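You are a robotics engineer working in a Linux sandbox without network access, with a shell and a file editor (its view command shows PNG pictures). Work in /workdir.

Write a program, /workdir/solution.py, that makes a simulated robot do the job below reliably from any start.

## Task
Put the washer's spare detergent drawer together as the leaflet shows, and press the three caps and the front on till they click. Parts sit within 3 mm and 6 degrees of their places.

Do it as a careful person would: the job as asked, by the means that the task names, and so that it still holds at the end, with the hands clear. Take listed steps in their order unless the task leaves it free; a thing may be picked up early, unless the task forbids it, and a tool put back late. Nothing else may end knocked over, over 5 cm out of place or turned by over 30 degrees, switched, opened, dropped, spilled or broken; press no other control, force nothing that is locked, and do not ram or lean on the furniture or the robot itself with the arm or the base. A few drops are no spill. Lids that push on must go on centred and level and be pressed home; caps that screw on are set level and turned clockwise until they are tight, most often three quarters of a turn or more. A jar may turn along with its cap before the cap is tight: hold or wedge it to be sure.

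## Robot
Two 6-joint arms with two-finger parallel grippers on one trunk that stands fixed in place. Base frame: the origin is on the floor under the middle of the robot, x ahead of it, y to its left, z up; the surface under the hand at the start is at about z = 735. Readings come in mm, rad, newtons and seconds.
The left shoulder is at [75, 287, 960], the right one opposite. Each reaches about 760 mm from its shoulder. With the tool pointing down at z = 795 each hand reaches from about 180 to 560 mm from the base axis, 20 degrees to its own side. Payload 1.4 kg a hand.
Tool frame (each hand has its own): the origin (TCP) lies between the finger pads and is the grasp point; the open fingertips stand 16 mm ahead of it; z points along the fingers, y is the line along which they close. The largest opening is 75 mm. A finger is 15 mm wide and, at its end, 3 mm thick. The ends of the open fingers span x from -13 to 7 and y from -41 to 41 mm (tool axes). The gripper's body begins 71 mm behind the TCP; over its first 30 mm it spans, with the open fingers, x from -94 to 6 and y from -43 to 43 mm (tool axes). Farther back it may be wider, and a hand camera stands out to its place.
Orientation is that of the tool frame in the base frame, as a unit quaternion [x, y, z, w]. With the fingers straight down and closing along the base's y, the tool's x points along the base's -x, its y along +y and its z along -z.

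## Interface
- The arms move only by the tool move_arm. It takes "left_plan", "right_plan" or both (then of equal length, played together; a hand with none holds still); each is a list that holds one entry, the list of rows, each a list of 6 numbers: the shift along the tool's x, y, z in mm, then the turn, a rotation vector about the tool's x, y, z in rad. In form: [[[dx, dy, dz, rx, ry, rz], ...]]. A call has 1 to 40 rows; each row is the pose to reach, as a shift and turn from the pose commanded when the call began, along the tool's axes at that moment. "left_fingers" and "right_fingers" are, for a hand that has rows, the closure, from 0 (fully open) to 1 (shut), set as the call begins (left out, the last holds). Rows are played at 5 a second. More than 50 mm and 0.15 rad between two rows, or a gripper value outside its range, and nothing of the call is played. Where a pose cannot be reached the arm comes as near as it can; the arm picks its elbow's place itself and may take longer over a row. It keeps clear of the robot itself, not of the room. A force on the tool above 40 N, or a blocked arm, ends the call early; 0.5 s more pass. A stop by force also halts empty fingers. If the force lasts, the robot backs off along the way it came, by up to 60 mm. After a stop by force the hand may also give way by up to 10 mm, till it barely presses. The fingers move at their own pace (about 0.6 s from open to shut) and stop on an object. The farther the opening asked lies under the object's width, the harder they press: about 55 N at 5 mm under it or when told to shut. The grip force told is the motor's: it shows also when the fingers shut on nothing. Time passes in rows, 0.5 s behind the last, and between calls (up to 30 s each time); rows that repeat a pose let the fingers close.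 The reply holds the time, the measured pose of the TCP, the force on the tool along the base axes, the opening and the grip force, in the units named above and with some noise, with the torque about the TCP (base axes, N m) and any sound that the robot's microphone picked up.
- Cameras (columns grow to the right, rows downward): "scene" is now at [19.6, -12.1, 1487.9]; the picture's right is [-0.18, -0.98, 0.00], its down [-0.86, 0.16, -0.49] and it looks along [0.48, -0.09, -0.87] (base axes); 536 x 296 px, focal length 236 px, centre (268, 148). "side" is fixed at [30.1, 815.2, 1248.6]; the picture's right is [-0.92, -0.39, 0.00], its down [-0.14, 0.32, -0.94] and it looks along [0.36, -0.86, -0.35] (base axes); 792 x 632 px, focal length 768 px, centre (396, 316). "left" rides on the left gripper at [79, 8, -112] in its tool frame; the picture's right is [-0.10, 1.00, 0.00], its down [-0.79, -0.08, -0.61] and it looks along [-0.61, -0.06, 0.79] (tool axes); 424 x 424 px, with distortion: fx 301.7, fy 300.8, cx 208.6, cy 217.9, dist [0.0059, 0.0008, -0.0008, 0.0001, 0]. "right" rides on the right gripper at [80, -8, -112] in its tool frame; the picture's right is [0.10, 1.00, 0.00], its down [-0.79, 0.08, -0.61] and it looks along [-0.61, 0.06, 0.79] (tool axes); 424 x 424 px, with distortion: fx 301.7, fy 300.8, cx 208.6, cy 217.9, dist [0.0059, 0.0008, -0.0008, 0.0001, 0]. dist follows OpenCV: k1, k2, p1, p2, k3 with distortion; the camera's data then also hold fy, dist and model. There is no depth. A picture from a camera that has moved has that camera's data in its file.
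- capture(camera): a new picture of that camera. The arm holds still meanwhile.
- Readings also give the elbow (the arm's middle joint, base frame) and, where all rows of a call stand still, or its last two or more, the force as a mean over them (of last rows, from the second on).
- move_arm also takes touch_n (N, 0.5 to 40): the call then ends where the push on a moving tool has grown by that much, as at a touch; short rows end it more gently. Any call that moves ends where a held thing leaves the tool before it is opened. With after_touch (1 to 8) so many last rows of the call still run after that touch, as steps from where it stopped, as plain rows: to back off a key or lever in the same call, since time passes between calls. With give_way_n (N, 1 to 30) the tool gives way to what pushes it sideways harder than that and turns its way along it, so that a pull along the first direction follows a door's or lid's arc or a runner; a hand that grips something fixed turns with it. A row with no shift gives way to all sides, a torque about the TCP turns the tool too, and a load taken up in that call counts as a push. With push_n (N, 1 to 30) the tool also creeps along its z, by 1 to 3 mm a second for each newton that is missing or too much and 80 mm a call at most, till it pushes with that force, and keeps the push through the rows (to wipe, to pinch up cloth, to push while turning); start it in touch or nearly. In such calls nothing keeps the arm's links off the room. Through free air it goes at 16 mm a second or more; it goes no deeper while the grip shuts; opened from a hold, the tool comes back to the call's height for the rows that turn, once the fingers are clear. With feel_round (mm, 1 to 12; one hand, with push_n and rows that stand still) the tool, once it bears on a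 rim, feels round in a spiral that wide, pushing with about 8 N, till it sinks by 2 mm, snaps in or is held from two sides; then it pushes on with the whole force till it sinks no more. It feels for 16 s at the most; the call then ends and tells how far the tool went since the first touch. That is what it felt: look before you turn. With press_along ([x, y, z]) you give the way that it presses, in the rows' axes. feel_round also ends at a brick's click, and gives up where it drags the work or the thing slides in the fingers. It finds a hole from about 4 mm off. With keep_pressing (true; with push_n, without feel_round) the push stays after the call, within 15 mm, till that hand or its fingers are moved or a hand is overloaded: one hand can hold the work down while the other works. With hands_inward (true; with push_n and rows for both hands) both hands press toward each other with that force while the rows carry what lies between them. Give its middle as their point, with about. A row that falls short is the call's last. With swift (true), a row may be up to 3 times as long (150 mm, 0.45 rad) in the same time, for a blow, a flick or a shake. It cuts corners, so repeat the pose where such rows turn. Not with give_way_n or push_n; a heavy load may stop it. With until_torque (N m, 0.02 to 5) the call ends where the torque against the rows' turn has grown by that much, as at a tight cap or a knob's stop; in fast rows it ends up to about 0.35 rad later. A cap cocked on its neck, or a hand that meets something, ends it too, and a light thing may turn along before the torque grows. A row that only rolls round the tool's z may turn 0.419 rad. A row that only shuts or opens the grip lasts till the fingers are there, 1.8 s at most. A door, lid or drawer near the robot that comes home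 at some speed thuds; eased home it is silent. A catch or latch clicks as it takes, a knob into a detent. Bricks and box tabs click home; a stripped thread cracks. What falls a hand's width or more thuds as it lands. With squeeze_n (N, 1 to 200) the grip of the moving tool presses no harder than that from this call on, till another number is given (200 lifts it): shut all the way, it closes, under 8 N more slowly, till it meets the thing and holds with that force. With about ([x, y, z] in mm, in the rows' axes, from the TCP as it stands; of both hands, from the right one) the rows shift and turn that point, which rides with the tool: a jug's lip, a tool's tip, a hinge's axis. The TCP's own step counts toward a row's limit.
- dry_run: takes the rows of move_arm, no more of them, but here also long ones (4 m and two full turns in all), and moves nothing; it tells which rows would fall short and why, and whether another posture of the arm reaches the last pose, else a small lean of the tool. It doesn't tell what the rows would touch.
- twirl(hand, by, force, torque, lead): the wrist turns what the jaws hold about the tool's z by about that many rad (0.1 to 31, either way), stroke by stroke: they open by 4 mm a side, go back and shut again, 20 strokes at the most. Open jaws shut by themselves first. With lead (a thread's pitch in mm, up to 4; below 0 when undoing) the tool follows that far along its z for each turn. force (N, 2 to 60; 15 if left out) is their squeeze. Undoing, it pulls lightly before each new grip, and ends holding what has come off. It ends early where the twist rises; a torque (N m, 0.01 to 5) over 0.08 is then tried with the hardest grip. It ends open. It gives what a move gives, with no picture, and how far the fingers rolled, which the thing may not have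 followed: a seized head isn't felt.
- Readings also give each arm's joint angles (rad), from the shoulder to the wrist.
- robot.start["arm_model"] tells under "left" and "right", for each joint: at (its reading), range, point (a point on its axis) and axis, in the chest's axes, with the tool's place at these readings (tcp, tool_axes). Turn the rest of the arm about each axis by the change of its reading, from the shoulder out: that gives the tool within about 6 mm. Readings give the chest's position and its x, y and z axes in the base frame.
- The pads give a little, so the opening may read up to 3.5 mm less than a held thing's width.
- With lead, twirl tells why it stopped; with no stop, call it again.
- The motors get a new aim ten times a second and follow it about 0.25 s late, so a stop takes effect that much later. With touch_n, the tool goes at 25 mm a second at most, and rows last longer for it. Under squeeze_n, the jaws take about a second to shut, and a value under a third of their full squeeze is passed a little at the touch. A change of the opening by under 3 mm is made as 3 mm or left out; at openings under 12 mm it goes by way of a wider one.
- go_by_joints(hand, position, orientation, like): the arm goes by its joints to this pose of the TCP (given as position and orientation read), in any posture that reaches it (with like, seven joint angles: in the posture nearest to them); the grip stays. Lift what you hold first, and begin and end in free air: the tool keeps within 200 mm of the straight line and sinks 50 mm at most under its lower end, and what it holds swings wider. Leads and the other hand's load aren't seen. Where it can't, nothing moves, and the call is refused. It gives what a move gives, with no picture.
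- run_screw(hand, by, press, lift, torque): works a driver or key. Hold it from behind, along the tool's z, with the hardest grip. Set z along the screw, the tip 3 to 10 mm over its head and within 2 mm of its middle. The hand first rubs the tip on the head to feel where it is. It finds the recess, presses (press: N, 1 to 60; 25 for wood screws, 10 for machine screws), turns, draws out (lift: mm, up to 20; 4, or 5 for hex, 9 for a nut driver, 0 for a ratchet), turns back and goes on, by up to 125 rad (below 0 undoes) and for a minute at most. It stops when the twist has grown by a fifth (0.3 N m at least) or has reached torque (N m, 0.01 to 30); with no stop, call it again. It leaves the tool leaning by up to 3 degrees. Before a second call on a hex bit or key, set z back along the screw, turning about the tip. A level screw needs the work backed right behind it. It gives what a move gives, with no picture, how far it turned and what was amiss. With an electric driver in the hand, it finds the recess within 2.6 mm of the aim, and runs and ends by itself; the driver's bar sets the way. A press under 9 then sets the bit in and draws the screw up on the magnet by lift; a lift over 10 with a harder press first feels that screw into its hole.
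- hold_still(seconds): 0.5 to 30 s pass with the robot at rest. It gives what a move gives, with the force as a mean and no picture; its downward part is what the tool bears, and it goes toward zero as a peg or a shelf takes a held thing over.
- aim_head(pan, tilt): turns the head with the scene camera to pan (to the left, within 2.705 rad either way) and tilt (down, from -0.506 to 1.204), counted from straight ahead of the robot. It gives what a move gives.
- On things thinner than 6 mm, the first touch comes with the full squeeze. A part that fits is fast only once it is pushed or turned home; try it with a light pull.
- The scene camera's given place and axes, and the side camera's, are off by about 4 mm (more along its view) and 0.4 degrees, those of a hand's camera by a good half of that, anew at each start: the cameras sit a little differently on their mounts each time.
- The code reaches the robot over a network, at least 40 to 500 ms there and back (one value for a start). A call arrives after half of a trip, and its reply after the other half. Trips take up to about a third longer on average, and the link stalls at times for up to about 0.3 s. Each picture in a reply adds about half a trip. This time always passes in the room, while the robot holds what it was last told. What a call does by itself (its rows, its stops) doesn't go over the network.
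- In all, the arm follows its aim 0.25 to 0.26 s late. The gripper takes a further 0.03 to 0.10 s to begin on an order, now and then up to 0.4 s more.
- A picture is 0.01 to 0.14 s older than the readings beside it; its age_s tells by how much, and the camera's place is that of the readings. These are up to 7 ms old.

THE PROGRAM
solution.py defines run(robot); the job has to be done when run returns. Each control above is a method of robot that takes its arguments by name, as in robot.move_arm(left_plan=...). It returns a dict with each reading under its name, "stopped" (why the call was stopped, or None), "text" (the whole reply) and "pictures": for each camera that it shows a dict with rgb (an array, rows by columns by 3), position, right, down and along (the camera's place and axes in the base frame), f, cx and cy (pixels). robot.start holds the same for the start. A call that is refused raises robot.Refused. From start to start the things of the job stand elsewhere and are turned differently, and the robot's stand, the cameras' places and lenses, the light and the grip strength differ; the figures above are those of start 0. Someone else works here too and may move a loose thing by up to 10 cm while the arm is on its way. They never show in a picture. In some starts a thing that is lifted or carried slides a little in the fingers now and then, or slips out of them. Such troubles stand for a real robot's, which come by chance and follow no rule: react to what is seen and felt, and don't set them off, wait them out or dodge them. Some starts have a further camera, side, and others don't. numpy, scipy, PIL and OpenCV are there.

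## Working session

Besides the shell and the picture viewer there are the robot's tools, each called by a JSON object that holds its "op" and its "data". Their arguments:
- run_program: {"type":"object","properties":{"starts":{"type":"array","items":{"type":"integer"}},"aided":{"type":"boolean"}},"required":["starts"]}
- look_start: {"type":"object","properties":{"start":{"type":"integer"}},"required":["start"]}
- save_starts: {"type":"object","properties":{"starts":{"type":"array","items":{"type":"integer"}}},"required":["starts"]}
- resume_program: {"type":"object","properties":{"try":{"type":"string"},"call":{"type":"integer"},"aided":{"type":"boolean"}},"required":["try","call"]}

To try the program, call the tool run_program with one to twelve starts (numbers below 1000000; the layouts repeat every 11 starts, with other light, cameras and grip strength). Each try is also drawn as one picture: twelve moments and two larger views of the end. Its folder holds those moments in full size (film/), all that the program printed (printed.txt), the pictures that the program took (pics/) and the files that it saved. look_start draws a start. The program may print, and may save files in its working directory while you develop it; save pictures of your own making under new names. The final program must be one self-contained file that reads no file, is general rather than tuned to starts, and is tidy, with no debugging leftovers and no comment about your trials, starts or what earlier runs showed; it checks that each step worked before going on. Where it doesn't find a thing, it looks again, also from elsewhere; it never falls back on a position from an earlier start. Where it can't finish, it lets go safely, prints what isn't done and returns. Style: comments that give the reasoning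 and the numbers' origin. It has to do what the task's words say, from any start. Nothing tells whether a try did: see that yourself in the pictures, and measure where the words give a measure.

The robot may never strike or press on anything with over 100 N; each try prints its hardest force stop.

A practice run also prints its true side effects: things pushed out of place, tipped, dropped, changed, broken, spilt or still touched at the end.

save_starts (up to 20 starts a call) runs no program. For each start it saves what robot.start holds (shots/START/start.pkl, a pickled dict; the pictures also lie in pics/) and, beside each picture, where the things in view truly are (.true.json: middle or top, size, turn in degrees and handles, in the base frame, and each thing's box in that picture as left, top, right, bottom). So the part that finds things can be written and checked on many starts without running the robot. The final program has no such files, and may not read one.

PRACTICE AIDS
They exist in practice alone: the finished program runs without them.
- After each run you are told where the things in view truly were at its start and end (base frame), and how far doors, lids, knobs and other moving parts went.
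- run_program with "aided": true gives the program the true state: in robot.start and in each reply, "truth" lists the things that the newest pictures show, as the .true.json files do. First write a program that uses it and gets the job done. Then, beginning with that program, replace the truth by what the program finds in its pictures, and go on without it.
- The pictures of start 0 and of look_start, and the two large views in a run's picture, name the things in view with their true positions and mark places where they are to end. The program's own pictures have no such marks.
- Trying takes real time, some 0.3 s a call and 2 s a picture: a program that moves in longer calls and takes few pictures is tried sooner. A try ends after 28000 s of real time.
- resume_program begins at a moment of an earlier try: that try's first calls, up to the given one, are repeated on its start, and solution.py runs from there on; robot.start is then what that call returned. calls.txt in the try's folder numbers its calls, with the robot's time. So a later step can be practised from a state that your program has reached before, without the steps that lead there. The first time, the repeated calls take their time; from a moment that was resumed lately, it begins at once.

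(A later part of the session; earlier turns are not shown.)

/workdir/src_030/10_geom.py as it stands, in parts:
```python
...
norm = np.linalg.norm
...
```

{"op": "run_program", "data": {"starts": [81,82,83,84,85,86,87,88,89,90,91]}}

```text
start 81: the program ran to its end; ended at 1514 s after 669 calls; force stops 0; side effects: none; picture: runs/030_start81/film.png
truly, at the start (base frame, mm): detergent drawer shell middle [456.0, -11.0, 762.0], turned -91.0 degrees; divider middle [415.0, -295.0, 772.0], turned -91.0 degrees; divider middle [414.0, -355.0, 772.0], turned -91.0 degrees; green insert middle [381.0, 210.0, 767.0], turned -14.0 degrees; yellow insert middle [454.0, 390.0, 763.0], turned -106.0 degrees; blue insert middle [600.0, -93.0, 767.0], turned 73.0 degrees; green siphon cap middle [486.0, -369.0, 755.0], turned 89.0 degrees; yellow siphon cap middle [505.0, -297.0, 765.0], turned -91.0 degrees; blue siphon cap middle [523.0, 283.0, 765.0], turned -91.0 degrees; drawer front middle [452.0, -221.0, 770.0], turned -91.0 degrees; washer drawer parts board middle [486.0, -21.0, 745.0], turned -91.0 degrees
truly, at the end (base frame, mm): detergent drawer shell middle [277.0, -23.0, 753.0], turned 96.0 degrees; divider middle [313.0, -74.0, 767.0], turned -84.0 degrees; divider middle [303.0, 10.0, 767.0], turned -83.0 degrees; green insert middle [256.0, -107.0, 762.0], turned -84.0 degrees; yellow insert middle [247.0, -32.0, 762.0], turned -83.0 degrees; blue insert middle [239.0, 42.0, 762.0], turned 97.0 degrees; green siphon cap middle [256.0, -107.0, 778.0], turned -66.0 degrees; yellow siphon cap middle [247.0, -32.0, 778.0], turned 106.0 degrees; blue siphon cap middle [239.0, 42.0, 778.0], turned 85.0 degrees; drawer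 front middle [263.0, 105.0, 765.0], turned 96.0 degrees; small folded t-shirt middle [308.0, 827.0, 766.0], turned -89.0 degrees; small folded t-shirt middle [307.0, 830.0, 745.0], turned -91.0 degrees
the left arm halted: stopped in row 6 (left hand): the held thing left the tool; the commanded pose is now the measured one
the part isn't rightly between the fingers
the part isn't rightly between the fingers
the front isn't home
The drawer is put together.

start 82: the program ran to its end; ended at 1500 s after 673 calls; force stops 0; side effects: none; picture: runs/030_start82/film.png
truly, at the start (base frame, mm): detergent drawer shell middle [434.0, 243.0, 762.0], turned -37.0 degrees; divider middle [478.0, -25.0, 772.0], turned -90.0 degrees; divider middle [478.0, -85.0, 772.0], turned -90.0 degrees; green insert middle [671.0, 260.0, 765.0], turned -74.0 degrees; yellow insert middle [398.0, 622.0, 763.0], turned -59.0 degrees; blue insert middle [524.0, 441.0, 767.0], turned 125.0 degrees; green siphon cap middle [568.0, -85.0, 765.0], turned -90.0 degrees; yellow siphon cap middle [568.0, -25.0, 765.0], turned -90.0 degrees; blue siphon cap middle [572.0, 533.0, 755.0], turned -170.0 degrees; drawer front middle [509.0, 53.0, 761.0], turned -94.0 degrees; washer drawer parts board middle [543.0, 250.0, 745.0], turned -90.0 degrees
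truly, at the end (base frame, mm): detergent drawer shell middle [321.0, 16.0, 753.0], turned 97.0 degrees; divider middle [356.0, -35.0, 767.0], turned -83.0 degrees; divider middle [347.0, 50.0, 767.0], turned -83.0 degrees; green insert middle [299.0, -67.0, 762.0], turned -83.0 degrees; yellow insert middle [290.0, 8.0, 762.0], turned 97.0 degrees; blue insert middle [283.0, 82.0, 762.0], turned 97.0 degrees; green siphon cap middle [299.0, -67.0, 778.0], turned 118.0 degrees; yellow siphon cap middle [290.0, 8.0, 778.0], turned 98.0 degrees; blue siphon cap middle [283.0, 82.0, 778.0], turned -126.0 degrees; drawer front middle [306.0, 144.0, 765.0], turned 97.0 degrees
the left arm halted: stopped in row 16 (left hand): the held thing left the tool; the commanded pose is now the measured one
The drawer is put together.

start 83: the program ran to its end; ended at 1608 s after 650 calls; force stops 0; side effects: none; picture: runs/030_start83/film.png
truly, at the start (base frame, mm): detergent drawer shell middle [548.0, 6.0, 762.0], turned 79.0 degrees; divider middle [445.0, -269.0, 772.0], turned -88.0 degrees; divider middle [446.0, -329.0, 772.0], turned -88.0 degrees; green insert middle [627.0, 241.0, 765.0], turned -9.0 degrees; yellow insert middle [542.0, 359.0, 767.0], turned -56.0 degrees; blue insert middle [260.0, 265.0, 758.0], turned 69.0 degrees; green siphon cap middle [536.0, -326.0, 765.0], turned -88.0 degrees; yellow siphon cap middle [518.0, -235.0, 755.0], turned 24.0 degrees; blue siphon cap middle [512.0, 234.0, 755.0], turned -71.0 degrees; drawer front middle [478.0, -193.0, 770.0], turned -88.0 degrees; small orange t-shirt middle [501.0, 568.0, 766.0], its own corners (two of the hem, then the upper outer ends) [[469.0, 557.0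, 744.0], [495.0, 550.0, 736.0], [559.0, 482.0, 736.0], [474.0, 668.0, 737.0]], the middle of its top edge [545.0, 585.0, 737.0], 21% lying open; small folded t-shirt middle [308.0, 827.0, 766.0], turned -89.0 degrees; small folded t-shirt middle [307.0, 830.0, 745.0], turned -91.0 degrees
truly, at the end (base frame, mm): detergent drawer shell middle [273.0, -7.0, 753.0], turned 91.0 degrees; divider middle [303.0, -61.0, 767.0], turned -89.0 degrees; divider middle [302.0, 24.0, 767.0], turned -89.0 degrees; green insert middle [243.0, -88.0, 762.0], turned 91.0 degrees; yellow insert middle [242.0, -12.0, 762.0], turned -89.0 degrees; blue insert middle [240.0, 62.0, 762.0], turned -88.0 degrees; green siphon cap middle [243.0, -88.0, 778.0], turned 18.0 degrees; yellow siphon cap middle [242.0, -12.0, 778.0], turned 114.0 degrees; blue siphon cap middle [240.0, 62.0, 778.0], turned 113.0 degrees; drawer front middle [270.0, 122.0, 765.0], turned 91.0 degrees; small folded t-shirt middle [308.0, 827.0, 766.0], turned -89.0 degrees; small folded t-shirt middle [307.0, 830.0, 745.0], turned -91.0 degrees
the left arm halted: stopped in row 10 (left hand): the held thing left the tool; the commanded pose is now the measured one
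the part isn't rightly between the fingers
the part isn't rightly between the fingers
The drawer is put together.

start 84: the program ran to its end; ended at 1297 s after 612 calls; force stops 0; side effects: none; picture: runs/030_start84/film.png
truly, at the start (base frame, mm): detergent drawer shell middle [504.0, 154.0, 762.0], turned -9.0 degrees; divider middle [498.0, -124.0, 772.0], turned -87.0 degrees; divider middle [501.0, -184.0, 772.0], turned -87.0 degrees; green insert middle [636.0, 313.0, 767.0], turned 71.0 degrees; yellow insert middle [461.0, 503.0, 767.0], turned -175.0 degrees; blue insert middle [641.0, 469.0, 767.0], turned 92.0 degrees; green siphon cap middle [590.0, -288.0, 745.0], turned -85.0 degrees; yellow siphon cap middle [588.0, -120.0, 765.0], turned -87.0 degrees; blue siphon cap middle [553.0, 379.0, 755.0], turned 132.0 degrees; drawer front middle [530.0, -47.0, 770.0], turned -87.0 degrees; washer drawer parts board middle [550.0, 154.0, 745.0], turned -87.0 degrees
truly, at the end (base frame, mm): detergent drawer shell middle [314.0, 5.0, 753.0], turned -90.0 degrees; divider middle [283.0, 60.0, 767.0], turned -90.0 degrees; divider middle [283.0, -25.0, 767.0], turned -91.0 degrees; green insert middle [345.0, 86.0, 762.0], turned 90.0 degrees; yellow insert middle [344.0, 11.0, 762.0], turned 90.0 degrees; blue insert middle [344.0, -64.0, 762.0], turned 90.0 degrees; green siphon cap middle [345.0, 86.0, 778.0], turned 122.0 degrees; yellow siphon cap middle [344.0, 11.0, 778.0], turned -110.0 degrees; blue siphon cap middle [344.0, -64.0, 778.0], turned 119.0 degrees; drawer front middle [313.0, -124.0, 765.0], turned -91.0 degrees
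The drawer is put together.

start 85: the program ran to its end; ended at 1416 s after 612 calls; force stops 0; side effects: none; picture: runs/030_start85/film.png
truly, at the start (base frame, mm): detergent drawer shell middle [588.0, 43.0, 762.0], turned 74.0 degrees; divider middle [487.0, -229.0, 772.0], turned -92.0 degrees; divider middle [485.0, -289.0, 772.0], turned -92.0 degrees; green insert middle [370.0, 200.0, 758.0], turned -175.0 degrees; yellow insert middle [324.0, 374.0, 758.0], turned -162.0 degrees; blue insert middle [521.0, 442.0, 764.0], turned -82.0 degrees; green siphon cap middle [573.0, -359.0, 745.0], turned -168.0 degrees; yellow siphon cap middle [577.0, -231.0, 765.0], turned -92.0 degrees; blue siphon cap middle [596.0, 293.0, 755.0], turned 90.0 degrees; drawer front middle [524.0, -155.0, 770.0], turned -92.0 degrees; washer drawer parts board middle [560.0, 44.0, 745.0], turned -92.0 degrees
truly, at the end (base frame, mm): detergent drawer shell middle [292.0, -6.0, 753.0], turned 80.0 degrees; divider middle [312.0, -66.0, 767.0], turned -100.0 degrees; divider middle [327.0, 18.0, 767.0], turned -100.0 degrees; green insert middle [247.0, -80.0, 762.0], turned 80.0 degrees; yellow insert middle [261.0, -6.0, 762.0], turned 80.0 degrees; blue insert middle [275.0, 68.0, 762.0], turned -100.0 degrees; green siphon cap middle [247.0, -80.0, 778.0], turned 53.0 degrees; yellow siphon cap middle [261.0, -6.0, 778.0], turned -45.0 degrees; blue siphon cap middle [275.0, 68.0, 778.0], turned 21.0 degrees; drawer front middle [315.0, 121.0, 765.0], turned 80.0 degrees
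the green insert or its seat is not to be seen
The drawer is put together.

start 86: the program ran to its end; ended at 1743 s after 754 calls; force stops 0; side effects: none; picture: runs/030_start86/film.png
truly, at the start (base frame, mm): detergent drawer shell middle [578.0, 38.0, 762.0], turned 5.0 degrees; divider middle [478.0, -225.0, 772.0], turned -90.0 degrees; divider middle [478.0, -285.0, 772.0], turned -90.0 degrees; green insert middle [393.0, 144.0, 763.0], turned 19.0 degrees; yellow insert middle [342.0, 412.0, 758.0], turned -122.0 degrees; blue insert middle [261.0, 156.0, 758.0], turned -48.0 degrees; green siphon cap middle [578.0, -298.0, 755.0], turned 24.0 degrees; yellow siphon cap middle [568.0, -225.0, 765.0], turned -90.0 degrees; blue siphon cap middle [591.0, 315.0, 754.0], turned 60.0 degrees; drawer front middle [543.0, -125.0, 761.0], turned -36.0 degrees; washer drawer parts board middle [543.0, 50.0, 745.0], turned -90.0 degrees
truly, at the end (base frame, mm): detergent drawer shell middle [326.0, -29.0, 753.0], turned -89.0 degrees; divider middle [294.0, 25.0, 767.0], turned -89.0 degrees; divider middle [296.0, -60.0, 767.0], turned -89.0 degrees; green insert middle [356.0, 53.0, 762.0], turned 91.0 degrees; yellow insert middle [357.0, -22.0, 762.0], turned 91.0 degrees; blue insert middle [358.0, -97.0, 762.0], turned 91.0 degrees; green siphon cap middle [356.0, 53.0, 778.0], turned 120.0 degrees; yellow siphon cap middle [357.0, -22.0, 778.0], turned 119.0 degrees; blue siphon cap middle [358.0, -97.0, 778.0], turned 28.0 degrees; drawer front middle [329.0, -157.0, 765.0], turned -89.0 degrees
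the left arm halted: stopped in row 26 (left hand): the held thing left the tool; the commanded pose is now the measured one
the left arm halted: stopped in row 7 (left hand): the held thing left the tool; the commanded pose is now the measured one
the right arm halted: stopped in row 36 (right hand): the held thing left the tool; the commanded pose is now the measured one
The drawer is put together.

start 87: the program ran to its end; ended at 1306 s after 572 calls; force stops 0; side effects: none; picture: runs/030_start87/film.png
truly, at the start (base frame, mm): detergent drawer shell middle [588.0, 40.0, 762.0], turned 3.0 degrees; divider middle [470.0, -214.0, 772.0], turned -93.0 degrees; divider middle [466.0, -274.0, 772.0], turned -93.0 degrees; green insert middle [511.0, 259.0, 767.0], turned 2.0 degrees; yellow insert middle [552.0, 431.0, 767.0], turned 178.0 degrees; blue insert middle [668.0, 239.0, 767.0], turned -76.0 degrees; green siphon cap middle [545.0, -304.0, 755.0], turned 88.0 degrees; yellow siphon cap middle [559.0, -219.0, 765.0], turned -93.0 degrees; blue siphon cap middle [590.0, 271.0, 755.0], turned -29.0 degrees; drawer front middle [498.0, -141.0, 761.0], turned -68.0 degrees; washer drawer parts board middle [550.0, 57.0, 745.0], turned -93.0 degrees
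truly, at the end (base frame, mm): detergent drawer shell middle [314.0, 11.0, 753.0], turned -88.0 degrees; divider middle [281.0, 64.0, 767.0], turned -88.0 degrees; divider middle [285.0, -21.0, 767.0], turned -88.0 degrees; green insert middle [341.0, 93.0, 762.0], turned -87.0 degrees; yellow insert middle [344.0, 18.0, 762.0], turned 92.0 degrees; blue insert middle [347.0, -57.0, 762.0], turned -88.0 degrees; green siphon cap middle [341.0, 93.0, 778.0], turned 171.0 degrees; yellow siphon cap middle [344.0, 18.0, 778.0], turned -44.0 degrees; blue siphon cap middle [347.0, -57.0, 778.0], turned -166.0 degrees; drawer front middle [319.0, -118.0, 765.0], turned -88.0 degrees
The drawer is put together.

start 88: the program ran to its end; ended at 1298 s after 555 calls; force stops 0; side effects: none; picture: runs/030_start88/film.png
truly, at the start (base frame, mm): detergent drawer shell middle [445.0, -33.0, 762.0], turned -81.0 degrees; divider middle [454.0, -320.0, 772.0], turned -81.0 degrees; divider middle [463.0, -380.0, 772.0], turned -81.0 degrees; green insert middle [433.0, 139.0, 767.0], turned -148.0 degrees; yellow insert middle [373.0, 229.0, 767.0], turned -90.0 degrees; blue insert middle [556.0, 261.0, 766.0], turned 158.0 degrees; green siphon cap middle [533.0, -504.0, 745.0], turned -20.0 degrees; yellow siphon cap middle [542.0, -306.0, 765.0], turned -81.0 degrees; blue siphon cap middle [459.0, 267.0, 765.0], turned -81.0 degrees; drawer front middle [511.0, -208.0, 761.0], turned -79.0 degrees; washer drawer parts board middle [476.0, -39.0, 745.0], turned -81.0 degrees
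truly, at the end (base frame, mm): detergent drawer shell middle [278.0, -51.0, 753.0], turned 98.0 degrees; divider middle [315.0, -101.0, 767.0], turned -82.0 degrees; divider middle [303.0, -17.0, 767.0], turned -82.0 degrees; green insert middle [260.0, -135.0, 762.0], turned 98.0 degrees; yellow insert middle [249.0, -61.0, 762.0], turned 99.0 degrees; blue insert middle [238.0, 13.0, 762.0], turned 99.0 degrees; green siphon cap middle [260.0, -135.0, 778.0], turned 109.0 degrees; yellow siphon cap middle [249.0, -61.0, 778.0], turned -121.0 degrees; blue siphon cap middle [238.0, 13.0, 778.0], turned -145.0 degrees; drawer front middle [259.0, 76.0, 765.0], turned 99.0 degrees; small folded t-shirt middle [308.0, 777.0, 766.0], turned -89.0 degrees; small folded t-shirt middle [307.0, 780.0, 745.0], turned -91.0 degrees
The drawer is put together.

start 89: the program ran to its end; ended at 1339 s after 604 calls; force stops 0; side effects: none; picture: runs/030_start89/film.png
truly, at the start (base frame, mm): detergent drawer shell middle [515.0, -128.0, 762.0], turned -90.0 degrees; divider middle [480.0, -413.0, 772.0], turned -90.0 degrees; divider middle [480.0, -473.0, 772.0], turned -90.0 degrees; green insert middle [371.0, -233.0, 758.0], turned 152.0 degrees; yellow insert middle [562.0, 63.0, 767.0], turned -32.0 degrees; blue insert middle [659.0, 74.0, 767.0], turned 2.0 degrees; green siphon cap middle [585.0, -564.0, 745.0], turned -2.0 degrees; yellow siphon cap middle [570.0, -413.0, 765.0], turned -90.0 degrees; blue siphon cap middle [559.0, 168.0, 755.0], turned 62.0 degrees; drawer front middle [513.0, -350.0, 761.0], turned -82.0 degrees; small orange t-shirt middle [551.0, 418.0, 766.0], its own corners (two of the hem, then the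 upper outer ends) [[519.0, 407.0, 744.0], [545.0, 400.0, 736.0], [609.0, 332.0, 736.0], [524.0, 518.0, 737.0]], the middle of its top edge [595.0, 435.0, 737.0], 21% lying open; small folded t-shirt middle [358.0, 677.0, 766.0], turned -89.0 degrees; small folded t-shirt middle [357.0, 680.0, 745.0], turned -91.0 degrees
truly, at the end (base frame, mm): detergent drawer shell middle [289.0, -9.0, 753.0], turned 91.0 degrees; divider middle [320.0, -63.0, 767.0], turned -89.0 degrees; divider middle [318.0, 22.0, 767.0], turned -89.0 degrees; green insert middle [261.0, -91.0, 762.0], turned -89.0 degrees; yellow insert middle [258.0, -16.0, 762.0], turned -89.0 degrees; blue insert middle [257.0, 59.0, 762.0], turned -89.0 degrees; green siphon cap middle [261.0, -91.0, 778.0], turned -78.0 degrees; yellow siphon cap middle [258.0, -16.0, 778.0], turned -102.0 degrees; blue siphon cap middle [257.0, 59.0, 778.0], turned 69.0 degrees; drawer front middle [286.0, 120.0, 765.0], turned 92.0 degrees; small folded t-shirt middle [358.0, 677.0, 766.0], turned -89.0 degrees; small folded t-shirt middle [357.0, 680.0, 745.0], turned -91.0 degrees
The drawer is put together.

start 90: the program ran to its end; ended at 1595 s after 642 calls; force stops 0; side effects: none; picture: runs/030_start90/film.png
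truly, at the start (base frame, mm): detergent drawer shell middle [442.0, 236.0, 762.0], turned -12.0 degrees; divider middle [477.0, -36.0, 772.0], turned -90.0 degrees; divider middle [477.0, -96.0, 772.0], turned -90.0 degrees; green insert middle [485.0, 441.0, 767.0], turned 19.0 degrees; yellow insert middle [433.0, 593.0, 767.0], turned -122.0 degrees; blue insert middle [667.0, 374.0, 765.0], turned -19.0 degrees; green siphon cap middle [552.0, -201.0, 745.0], turned -65.0 degrees; yellow siphon cap middle [567.0, -35.0, 765.0], turned -90.0 degrees; blue siphon cap middle [568.0, 545.0, 765.0], turned -90.0 degrees; drawer front middle [514.0, 39.0, 761.0], turned -128.0 degrees
truly, at the end (base frame, mm): detergent drawer shell middle [312.0, 10.0, 753.0], turned 85.0 degrees; divider middle [337.0, -48.0, 767.0], turned -95.0 degrees; divider middle [345.0, 37.0, 767.0], turned -96.0 degrees; green insert middle [275.0, -67.0, 762.0], turned -95.0 degrees; yellow insert middle [281.0, 7.0, 762.0], turned 85.0 degrees; blue insert middle [288.0, 80.0, 762.0], turned 85.0 degrees; green siphon cap middle [275.0, -67.0, 778.0], turned -83.0 degrees; yellow siphon cap middle [281.0, 7.0, 778.0], turned 6.0 degrees; blue siphon cap middle [288.0, 80.0, 778.0], turned 65.0 degrees; drawer front middle [324.0, 138.0, 765.0], turned 85.0 degrees
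The drawer is put together.

start 91: the program ran to its end; ended at 1291 s after 591 calls; force stops 0; side effects: none; picture: runs/030_start91/film.png
truly, at the start (base frame, mm): detergent drawer shell middle [453.0, -54.0, 762.0], turned -86.0 degrees; divider middle [437.0, -341.0, 772.0], turned -86.0 degrees; divider middle [441.0, -400.0, 772.0], turned -86.0 degrees; green insert middle [591.0, 0.0, 767.0], turned 137.0 degrees; yellow insert middle [433.0, 187.0, 767.0], turned 9.0 degrees; blue insert middle [582.0, 206.0, 767.0], turned -144.0 degrees; green siphon cap middle [541.0, -433.0, 755.0], turned -177.0 degrees; yellow siphon cap middle [527.0, -335.0, 765.0], turned -86.0 degrees; blue siphon cap middle [494.0, 244.0, 765.0], turned -86.0 degrees; drawer front middle [467.0, -263.0, 770.0], turned -86.0 degrees; small orange t-shirt middle [501.0, 518.0, 766.0], its own corners (two of the hem, then the upper outer ends) [[469.0, 507.0, 744.0], [495.0, 500.0, 736.0], [559.0, 432.0, 736.0], [474.0, 618.0, 737.0]], the middle of its top edge [545.0, 535.0, 737.0], 21% lying open; small folded t-shirt middle [308.0, 777.0, 766.0], turned -89.0 degrees; small folded t-shirt middle [307.0, 780.0, 745.0], turned -91.0 degrees
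truly, at the end (base frame, mm): detergent drawer shell middle [293.0, -46.0, 753.0], turned 96.0 degrees; divider middle [329.0, -97.0, 767.0], turned -84.0 degrees; divider middle [320.0, -13.0, 767.0], turned -84.0 degrees; green insert middle [270.0, -130.0, 762.0], turned 96.0 degrees; yellow insert middle [262.0, -54.0, 762.0], turned -84.0 degrees; blue insert middle [255.0, 20.0, 762.0], turned 96.0 degrees; green siphon cap middle [270.0, -130.0, 778.0], turned -152.0 degrees; yellow siphon cap middle [262.0, -54.0, 778.0], turned -70.0 degrees; blue siphon cap middle [255.0, 20.0, 778.0], turned 173.0 degrees; drawer front middle [280.0, 82.0, 765.0], turned 96.0 degrees; small folded t-shirt middle [308.0, 777.0, 766.0], turned -89.0 degrees; small folded t-shirt middle [307.0, 780.0, 745.0], turned -91.0 degrees
the left arm halted: out of reach
The drawer is put together.
```

```bash
cd /workdir && cat > dev/m030.py <<'E'
import numpy as np
# shell, two dividers, green, yellow, blue insert (caps have the same x, y), front: x, y, turn
D={81:[(277,-23,96),(313,-74,-84),(303,10,-83),(256,-107,-84),(247,-32,-83),(239,42,97),(263,105,96)],
82:[(321,16,97),(356,-35,-83),(347,50,-83),(299,-67,-83),(290,8,97),(283,82,97),(306,144,97)],
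83:[(273,-7,91),(303,-61,-89),(302,24,-89),(243,-88,91),(242,-12,-89),(240,62,-88),(270,122,91)],
84:[(314,5,-90),(283,60,-90),(283,-25,-91),(345,86,90),(344,11,90),(344,-64,90),(313,-124,-91)],
85:[(292,-6,80),(312,-66,-100),(327,18,-100),(247,-80,80),(261,-6,80),(275,68,-100),(315,121,80)],
86:[(326,-29,-89),(294,25,-89),(296,-60,-89),(356,53,91),(357,-22,91),(358,-97,91),(329,-157,-89)],
87:[(314,11,-88),(281,64,-88),(285,-21,-88),(341,93,-87),(344,18,92),(347,-57,-88),(319,-118,-88)],
88:[(278,-51,98),(315,-101,-82),(303,-17,-82),(260,-135,98),(249,-61,99),(238,13,99),(259,76,99)],
89:[(289,-9,91),(320,-63,-89),(318,22,-89),(261,-91,-89),(258,-16,-89),(257,59,-89),(286,120,92)],
90:[(312,10,85),(337,-48,-95),(345,37,-96),(275,-67,-95),(281,7,85),(288,80,85),(324,138,85)],
91:[(293,-46,96),(329,-97,-84),(320,-13,-84),(270,-130,96),(262,-54,-84),(255,20,96),(280,82,96)]}
N=np.array([(-54.2,-30.25),(30,-30.25),(-81,30.75),(-6,30.75),(69,30.75),(129.2,0)])
for s,p in D.items():
    p=np.array(p,float); a=np.radians(p[0,2]); R=np.array([[np.cos(a),-np.sin(a)],[np.sin(a),np.cos(a)]])
    e=np.linalg.norm((p[1:,:2]-p[0,:2])@R-N,axis=1); t=(p[1:,2]-p[0,2]+90)%180-90
    print(s,'worst %.1f mm, %.0f deg'%(e.max(),abs(t).max()))
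E
python3 dev/m030.py; awk '{print $4}' runs/030_start81/calls.txt | tail -130 | uniq -c | awk '{printf "%s%s ",$1,substr($2,1,1)}'; echo; python3 - <<'E'
import glob,cv2,numpy as np
fs=[f for f in sorted(glob.glob('/workdir/runs/030_start81/pics/*.png')+glob.glob('/workdir/runs/030_start81/pics/*.jpg'))]
print(len(fs),fs[-3:])
fs=[f for f in fs if 'scene' not in f and 'side' not in f][-12:]
ims=[cv2.putText(cv2.imread(f)[:330],f.split('/')[-1],(2,16),0,0.55,(255,0,255),2) for f in fs]
cv2.imwrite('/workdir/m.png',np.vstack([np.hstack(ims[i:i+4]) for i in (0,4,8)]))
E
```

```text
81 worst 1.1 mm, 1 deg
82 worst 2.1 mm, 0 deg
83 worst 1.6 mm, 1 deg
84 worst 1.1 mm, 1 deg
85 worst 1.5 mm, 0 deg
86 worst 1.4 mm, 0 deg
87 worst 1.0 mm, 1 deg
88 worst 1.4 mm, 1 deg
89 worst 1.4 mm, 1 deg
90 worst 1.5 mm, 1 deg
91 worst 1.6 mm, 0 deg
8m 1c 1m 1a 1c 1m 1c 1m 1c 1m 1c 8m 1c 1m 1c 1m 1c 4m 1c 1m 1c 1m 1c 10m 1a 1c 1m 1c 1m 1c 1m 1c 8m 1c 1m 1c 2m 1c 2m 1c 1m 1c 7m 1c 2m 1c 2m 1c 2m 1c 3m 1c 2m 1c 1m 1c 2m 1c 2m 1c 1m 1c 1m 1a 1c 1m 1c 2m 1c 9m 1c 1m 
177 ['/workdir/runs/030_start81/pics/709_left.png', '/workdir/runs/030_start81/pics/712_left.png', '/workdir/runs/030_start81/pics/722_left.png']
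```

View /workdir/m.png

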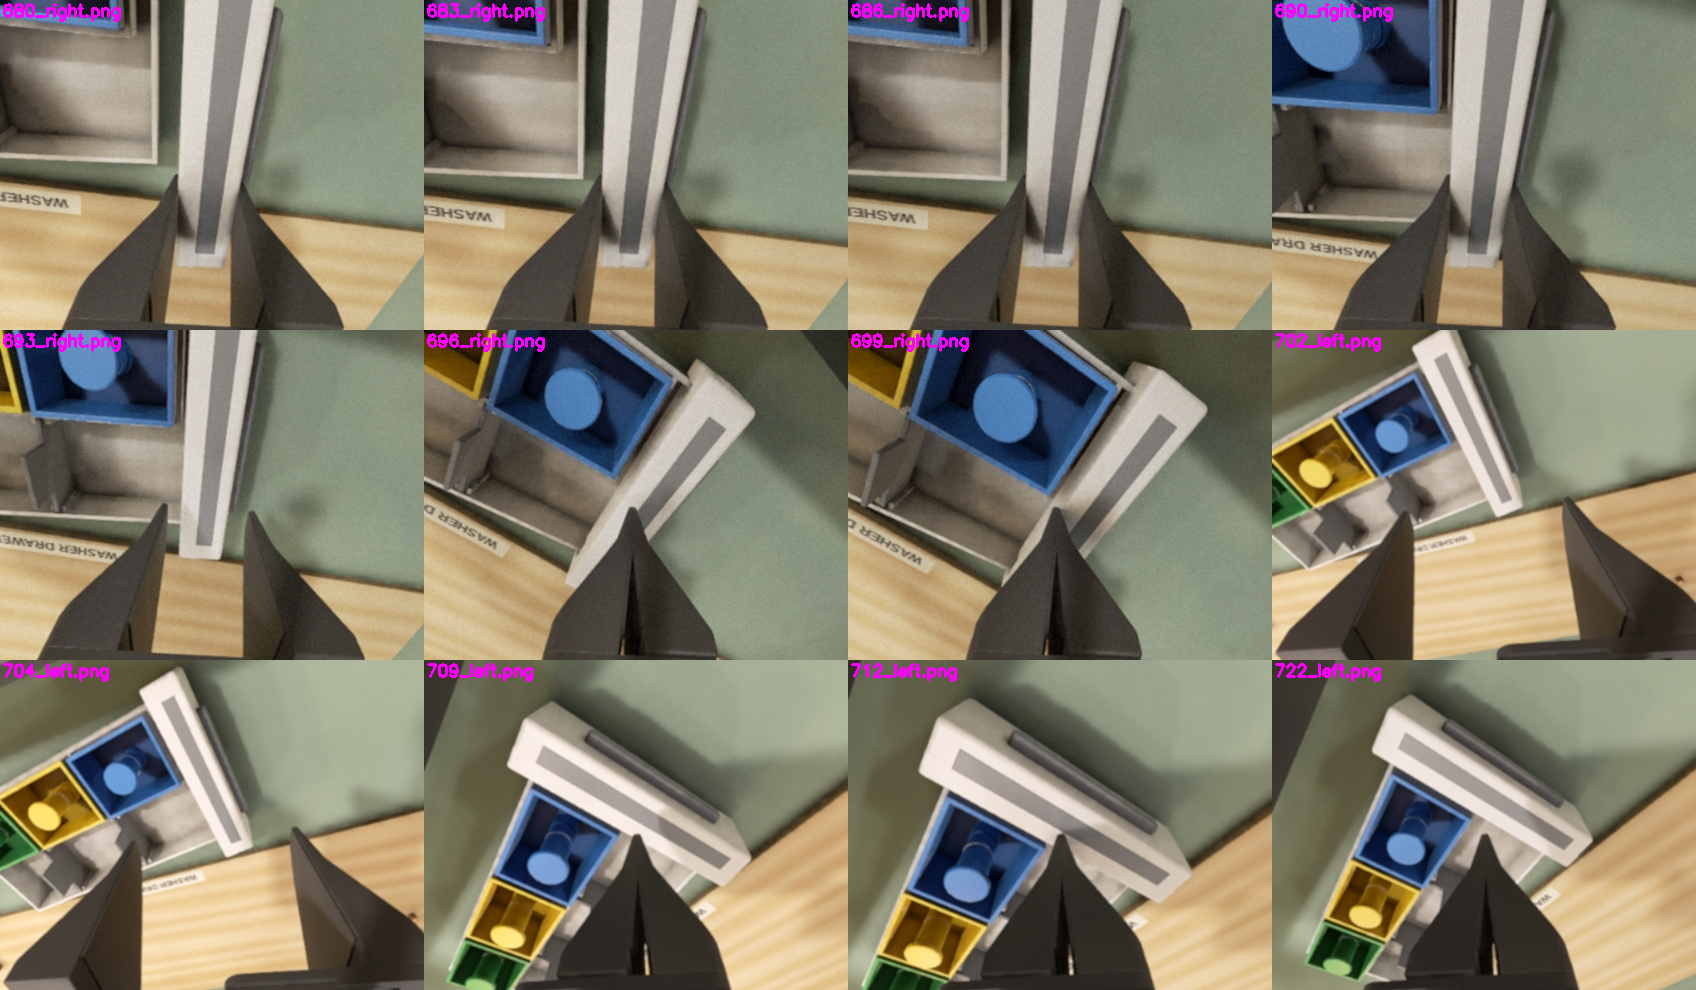

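```bash
cd /workdir && cmp solution.py runs/030_start91/solution.py && echo "solution.py is the file that was run" && cat runs/030_start*/printed.txt | sed 's/.*held thing left.*/held thing left the tool/' | sort | uniq -c
```

```text
solution.py is the file that was run
     11 The drawer is put together.
      6 held thing left the tool
      1 the front isn't home
      1 the green insert or its seat is not to be seen
      1 the left arm halted: out of reach
      4 the part isn't rightly between the fingers
```

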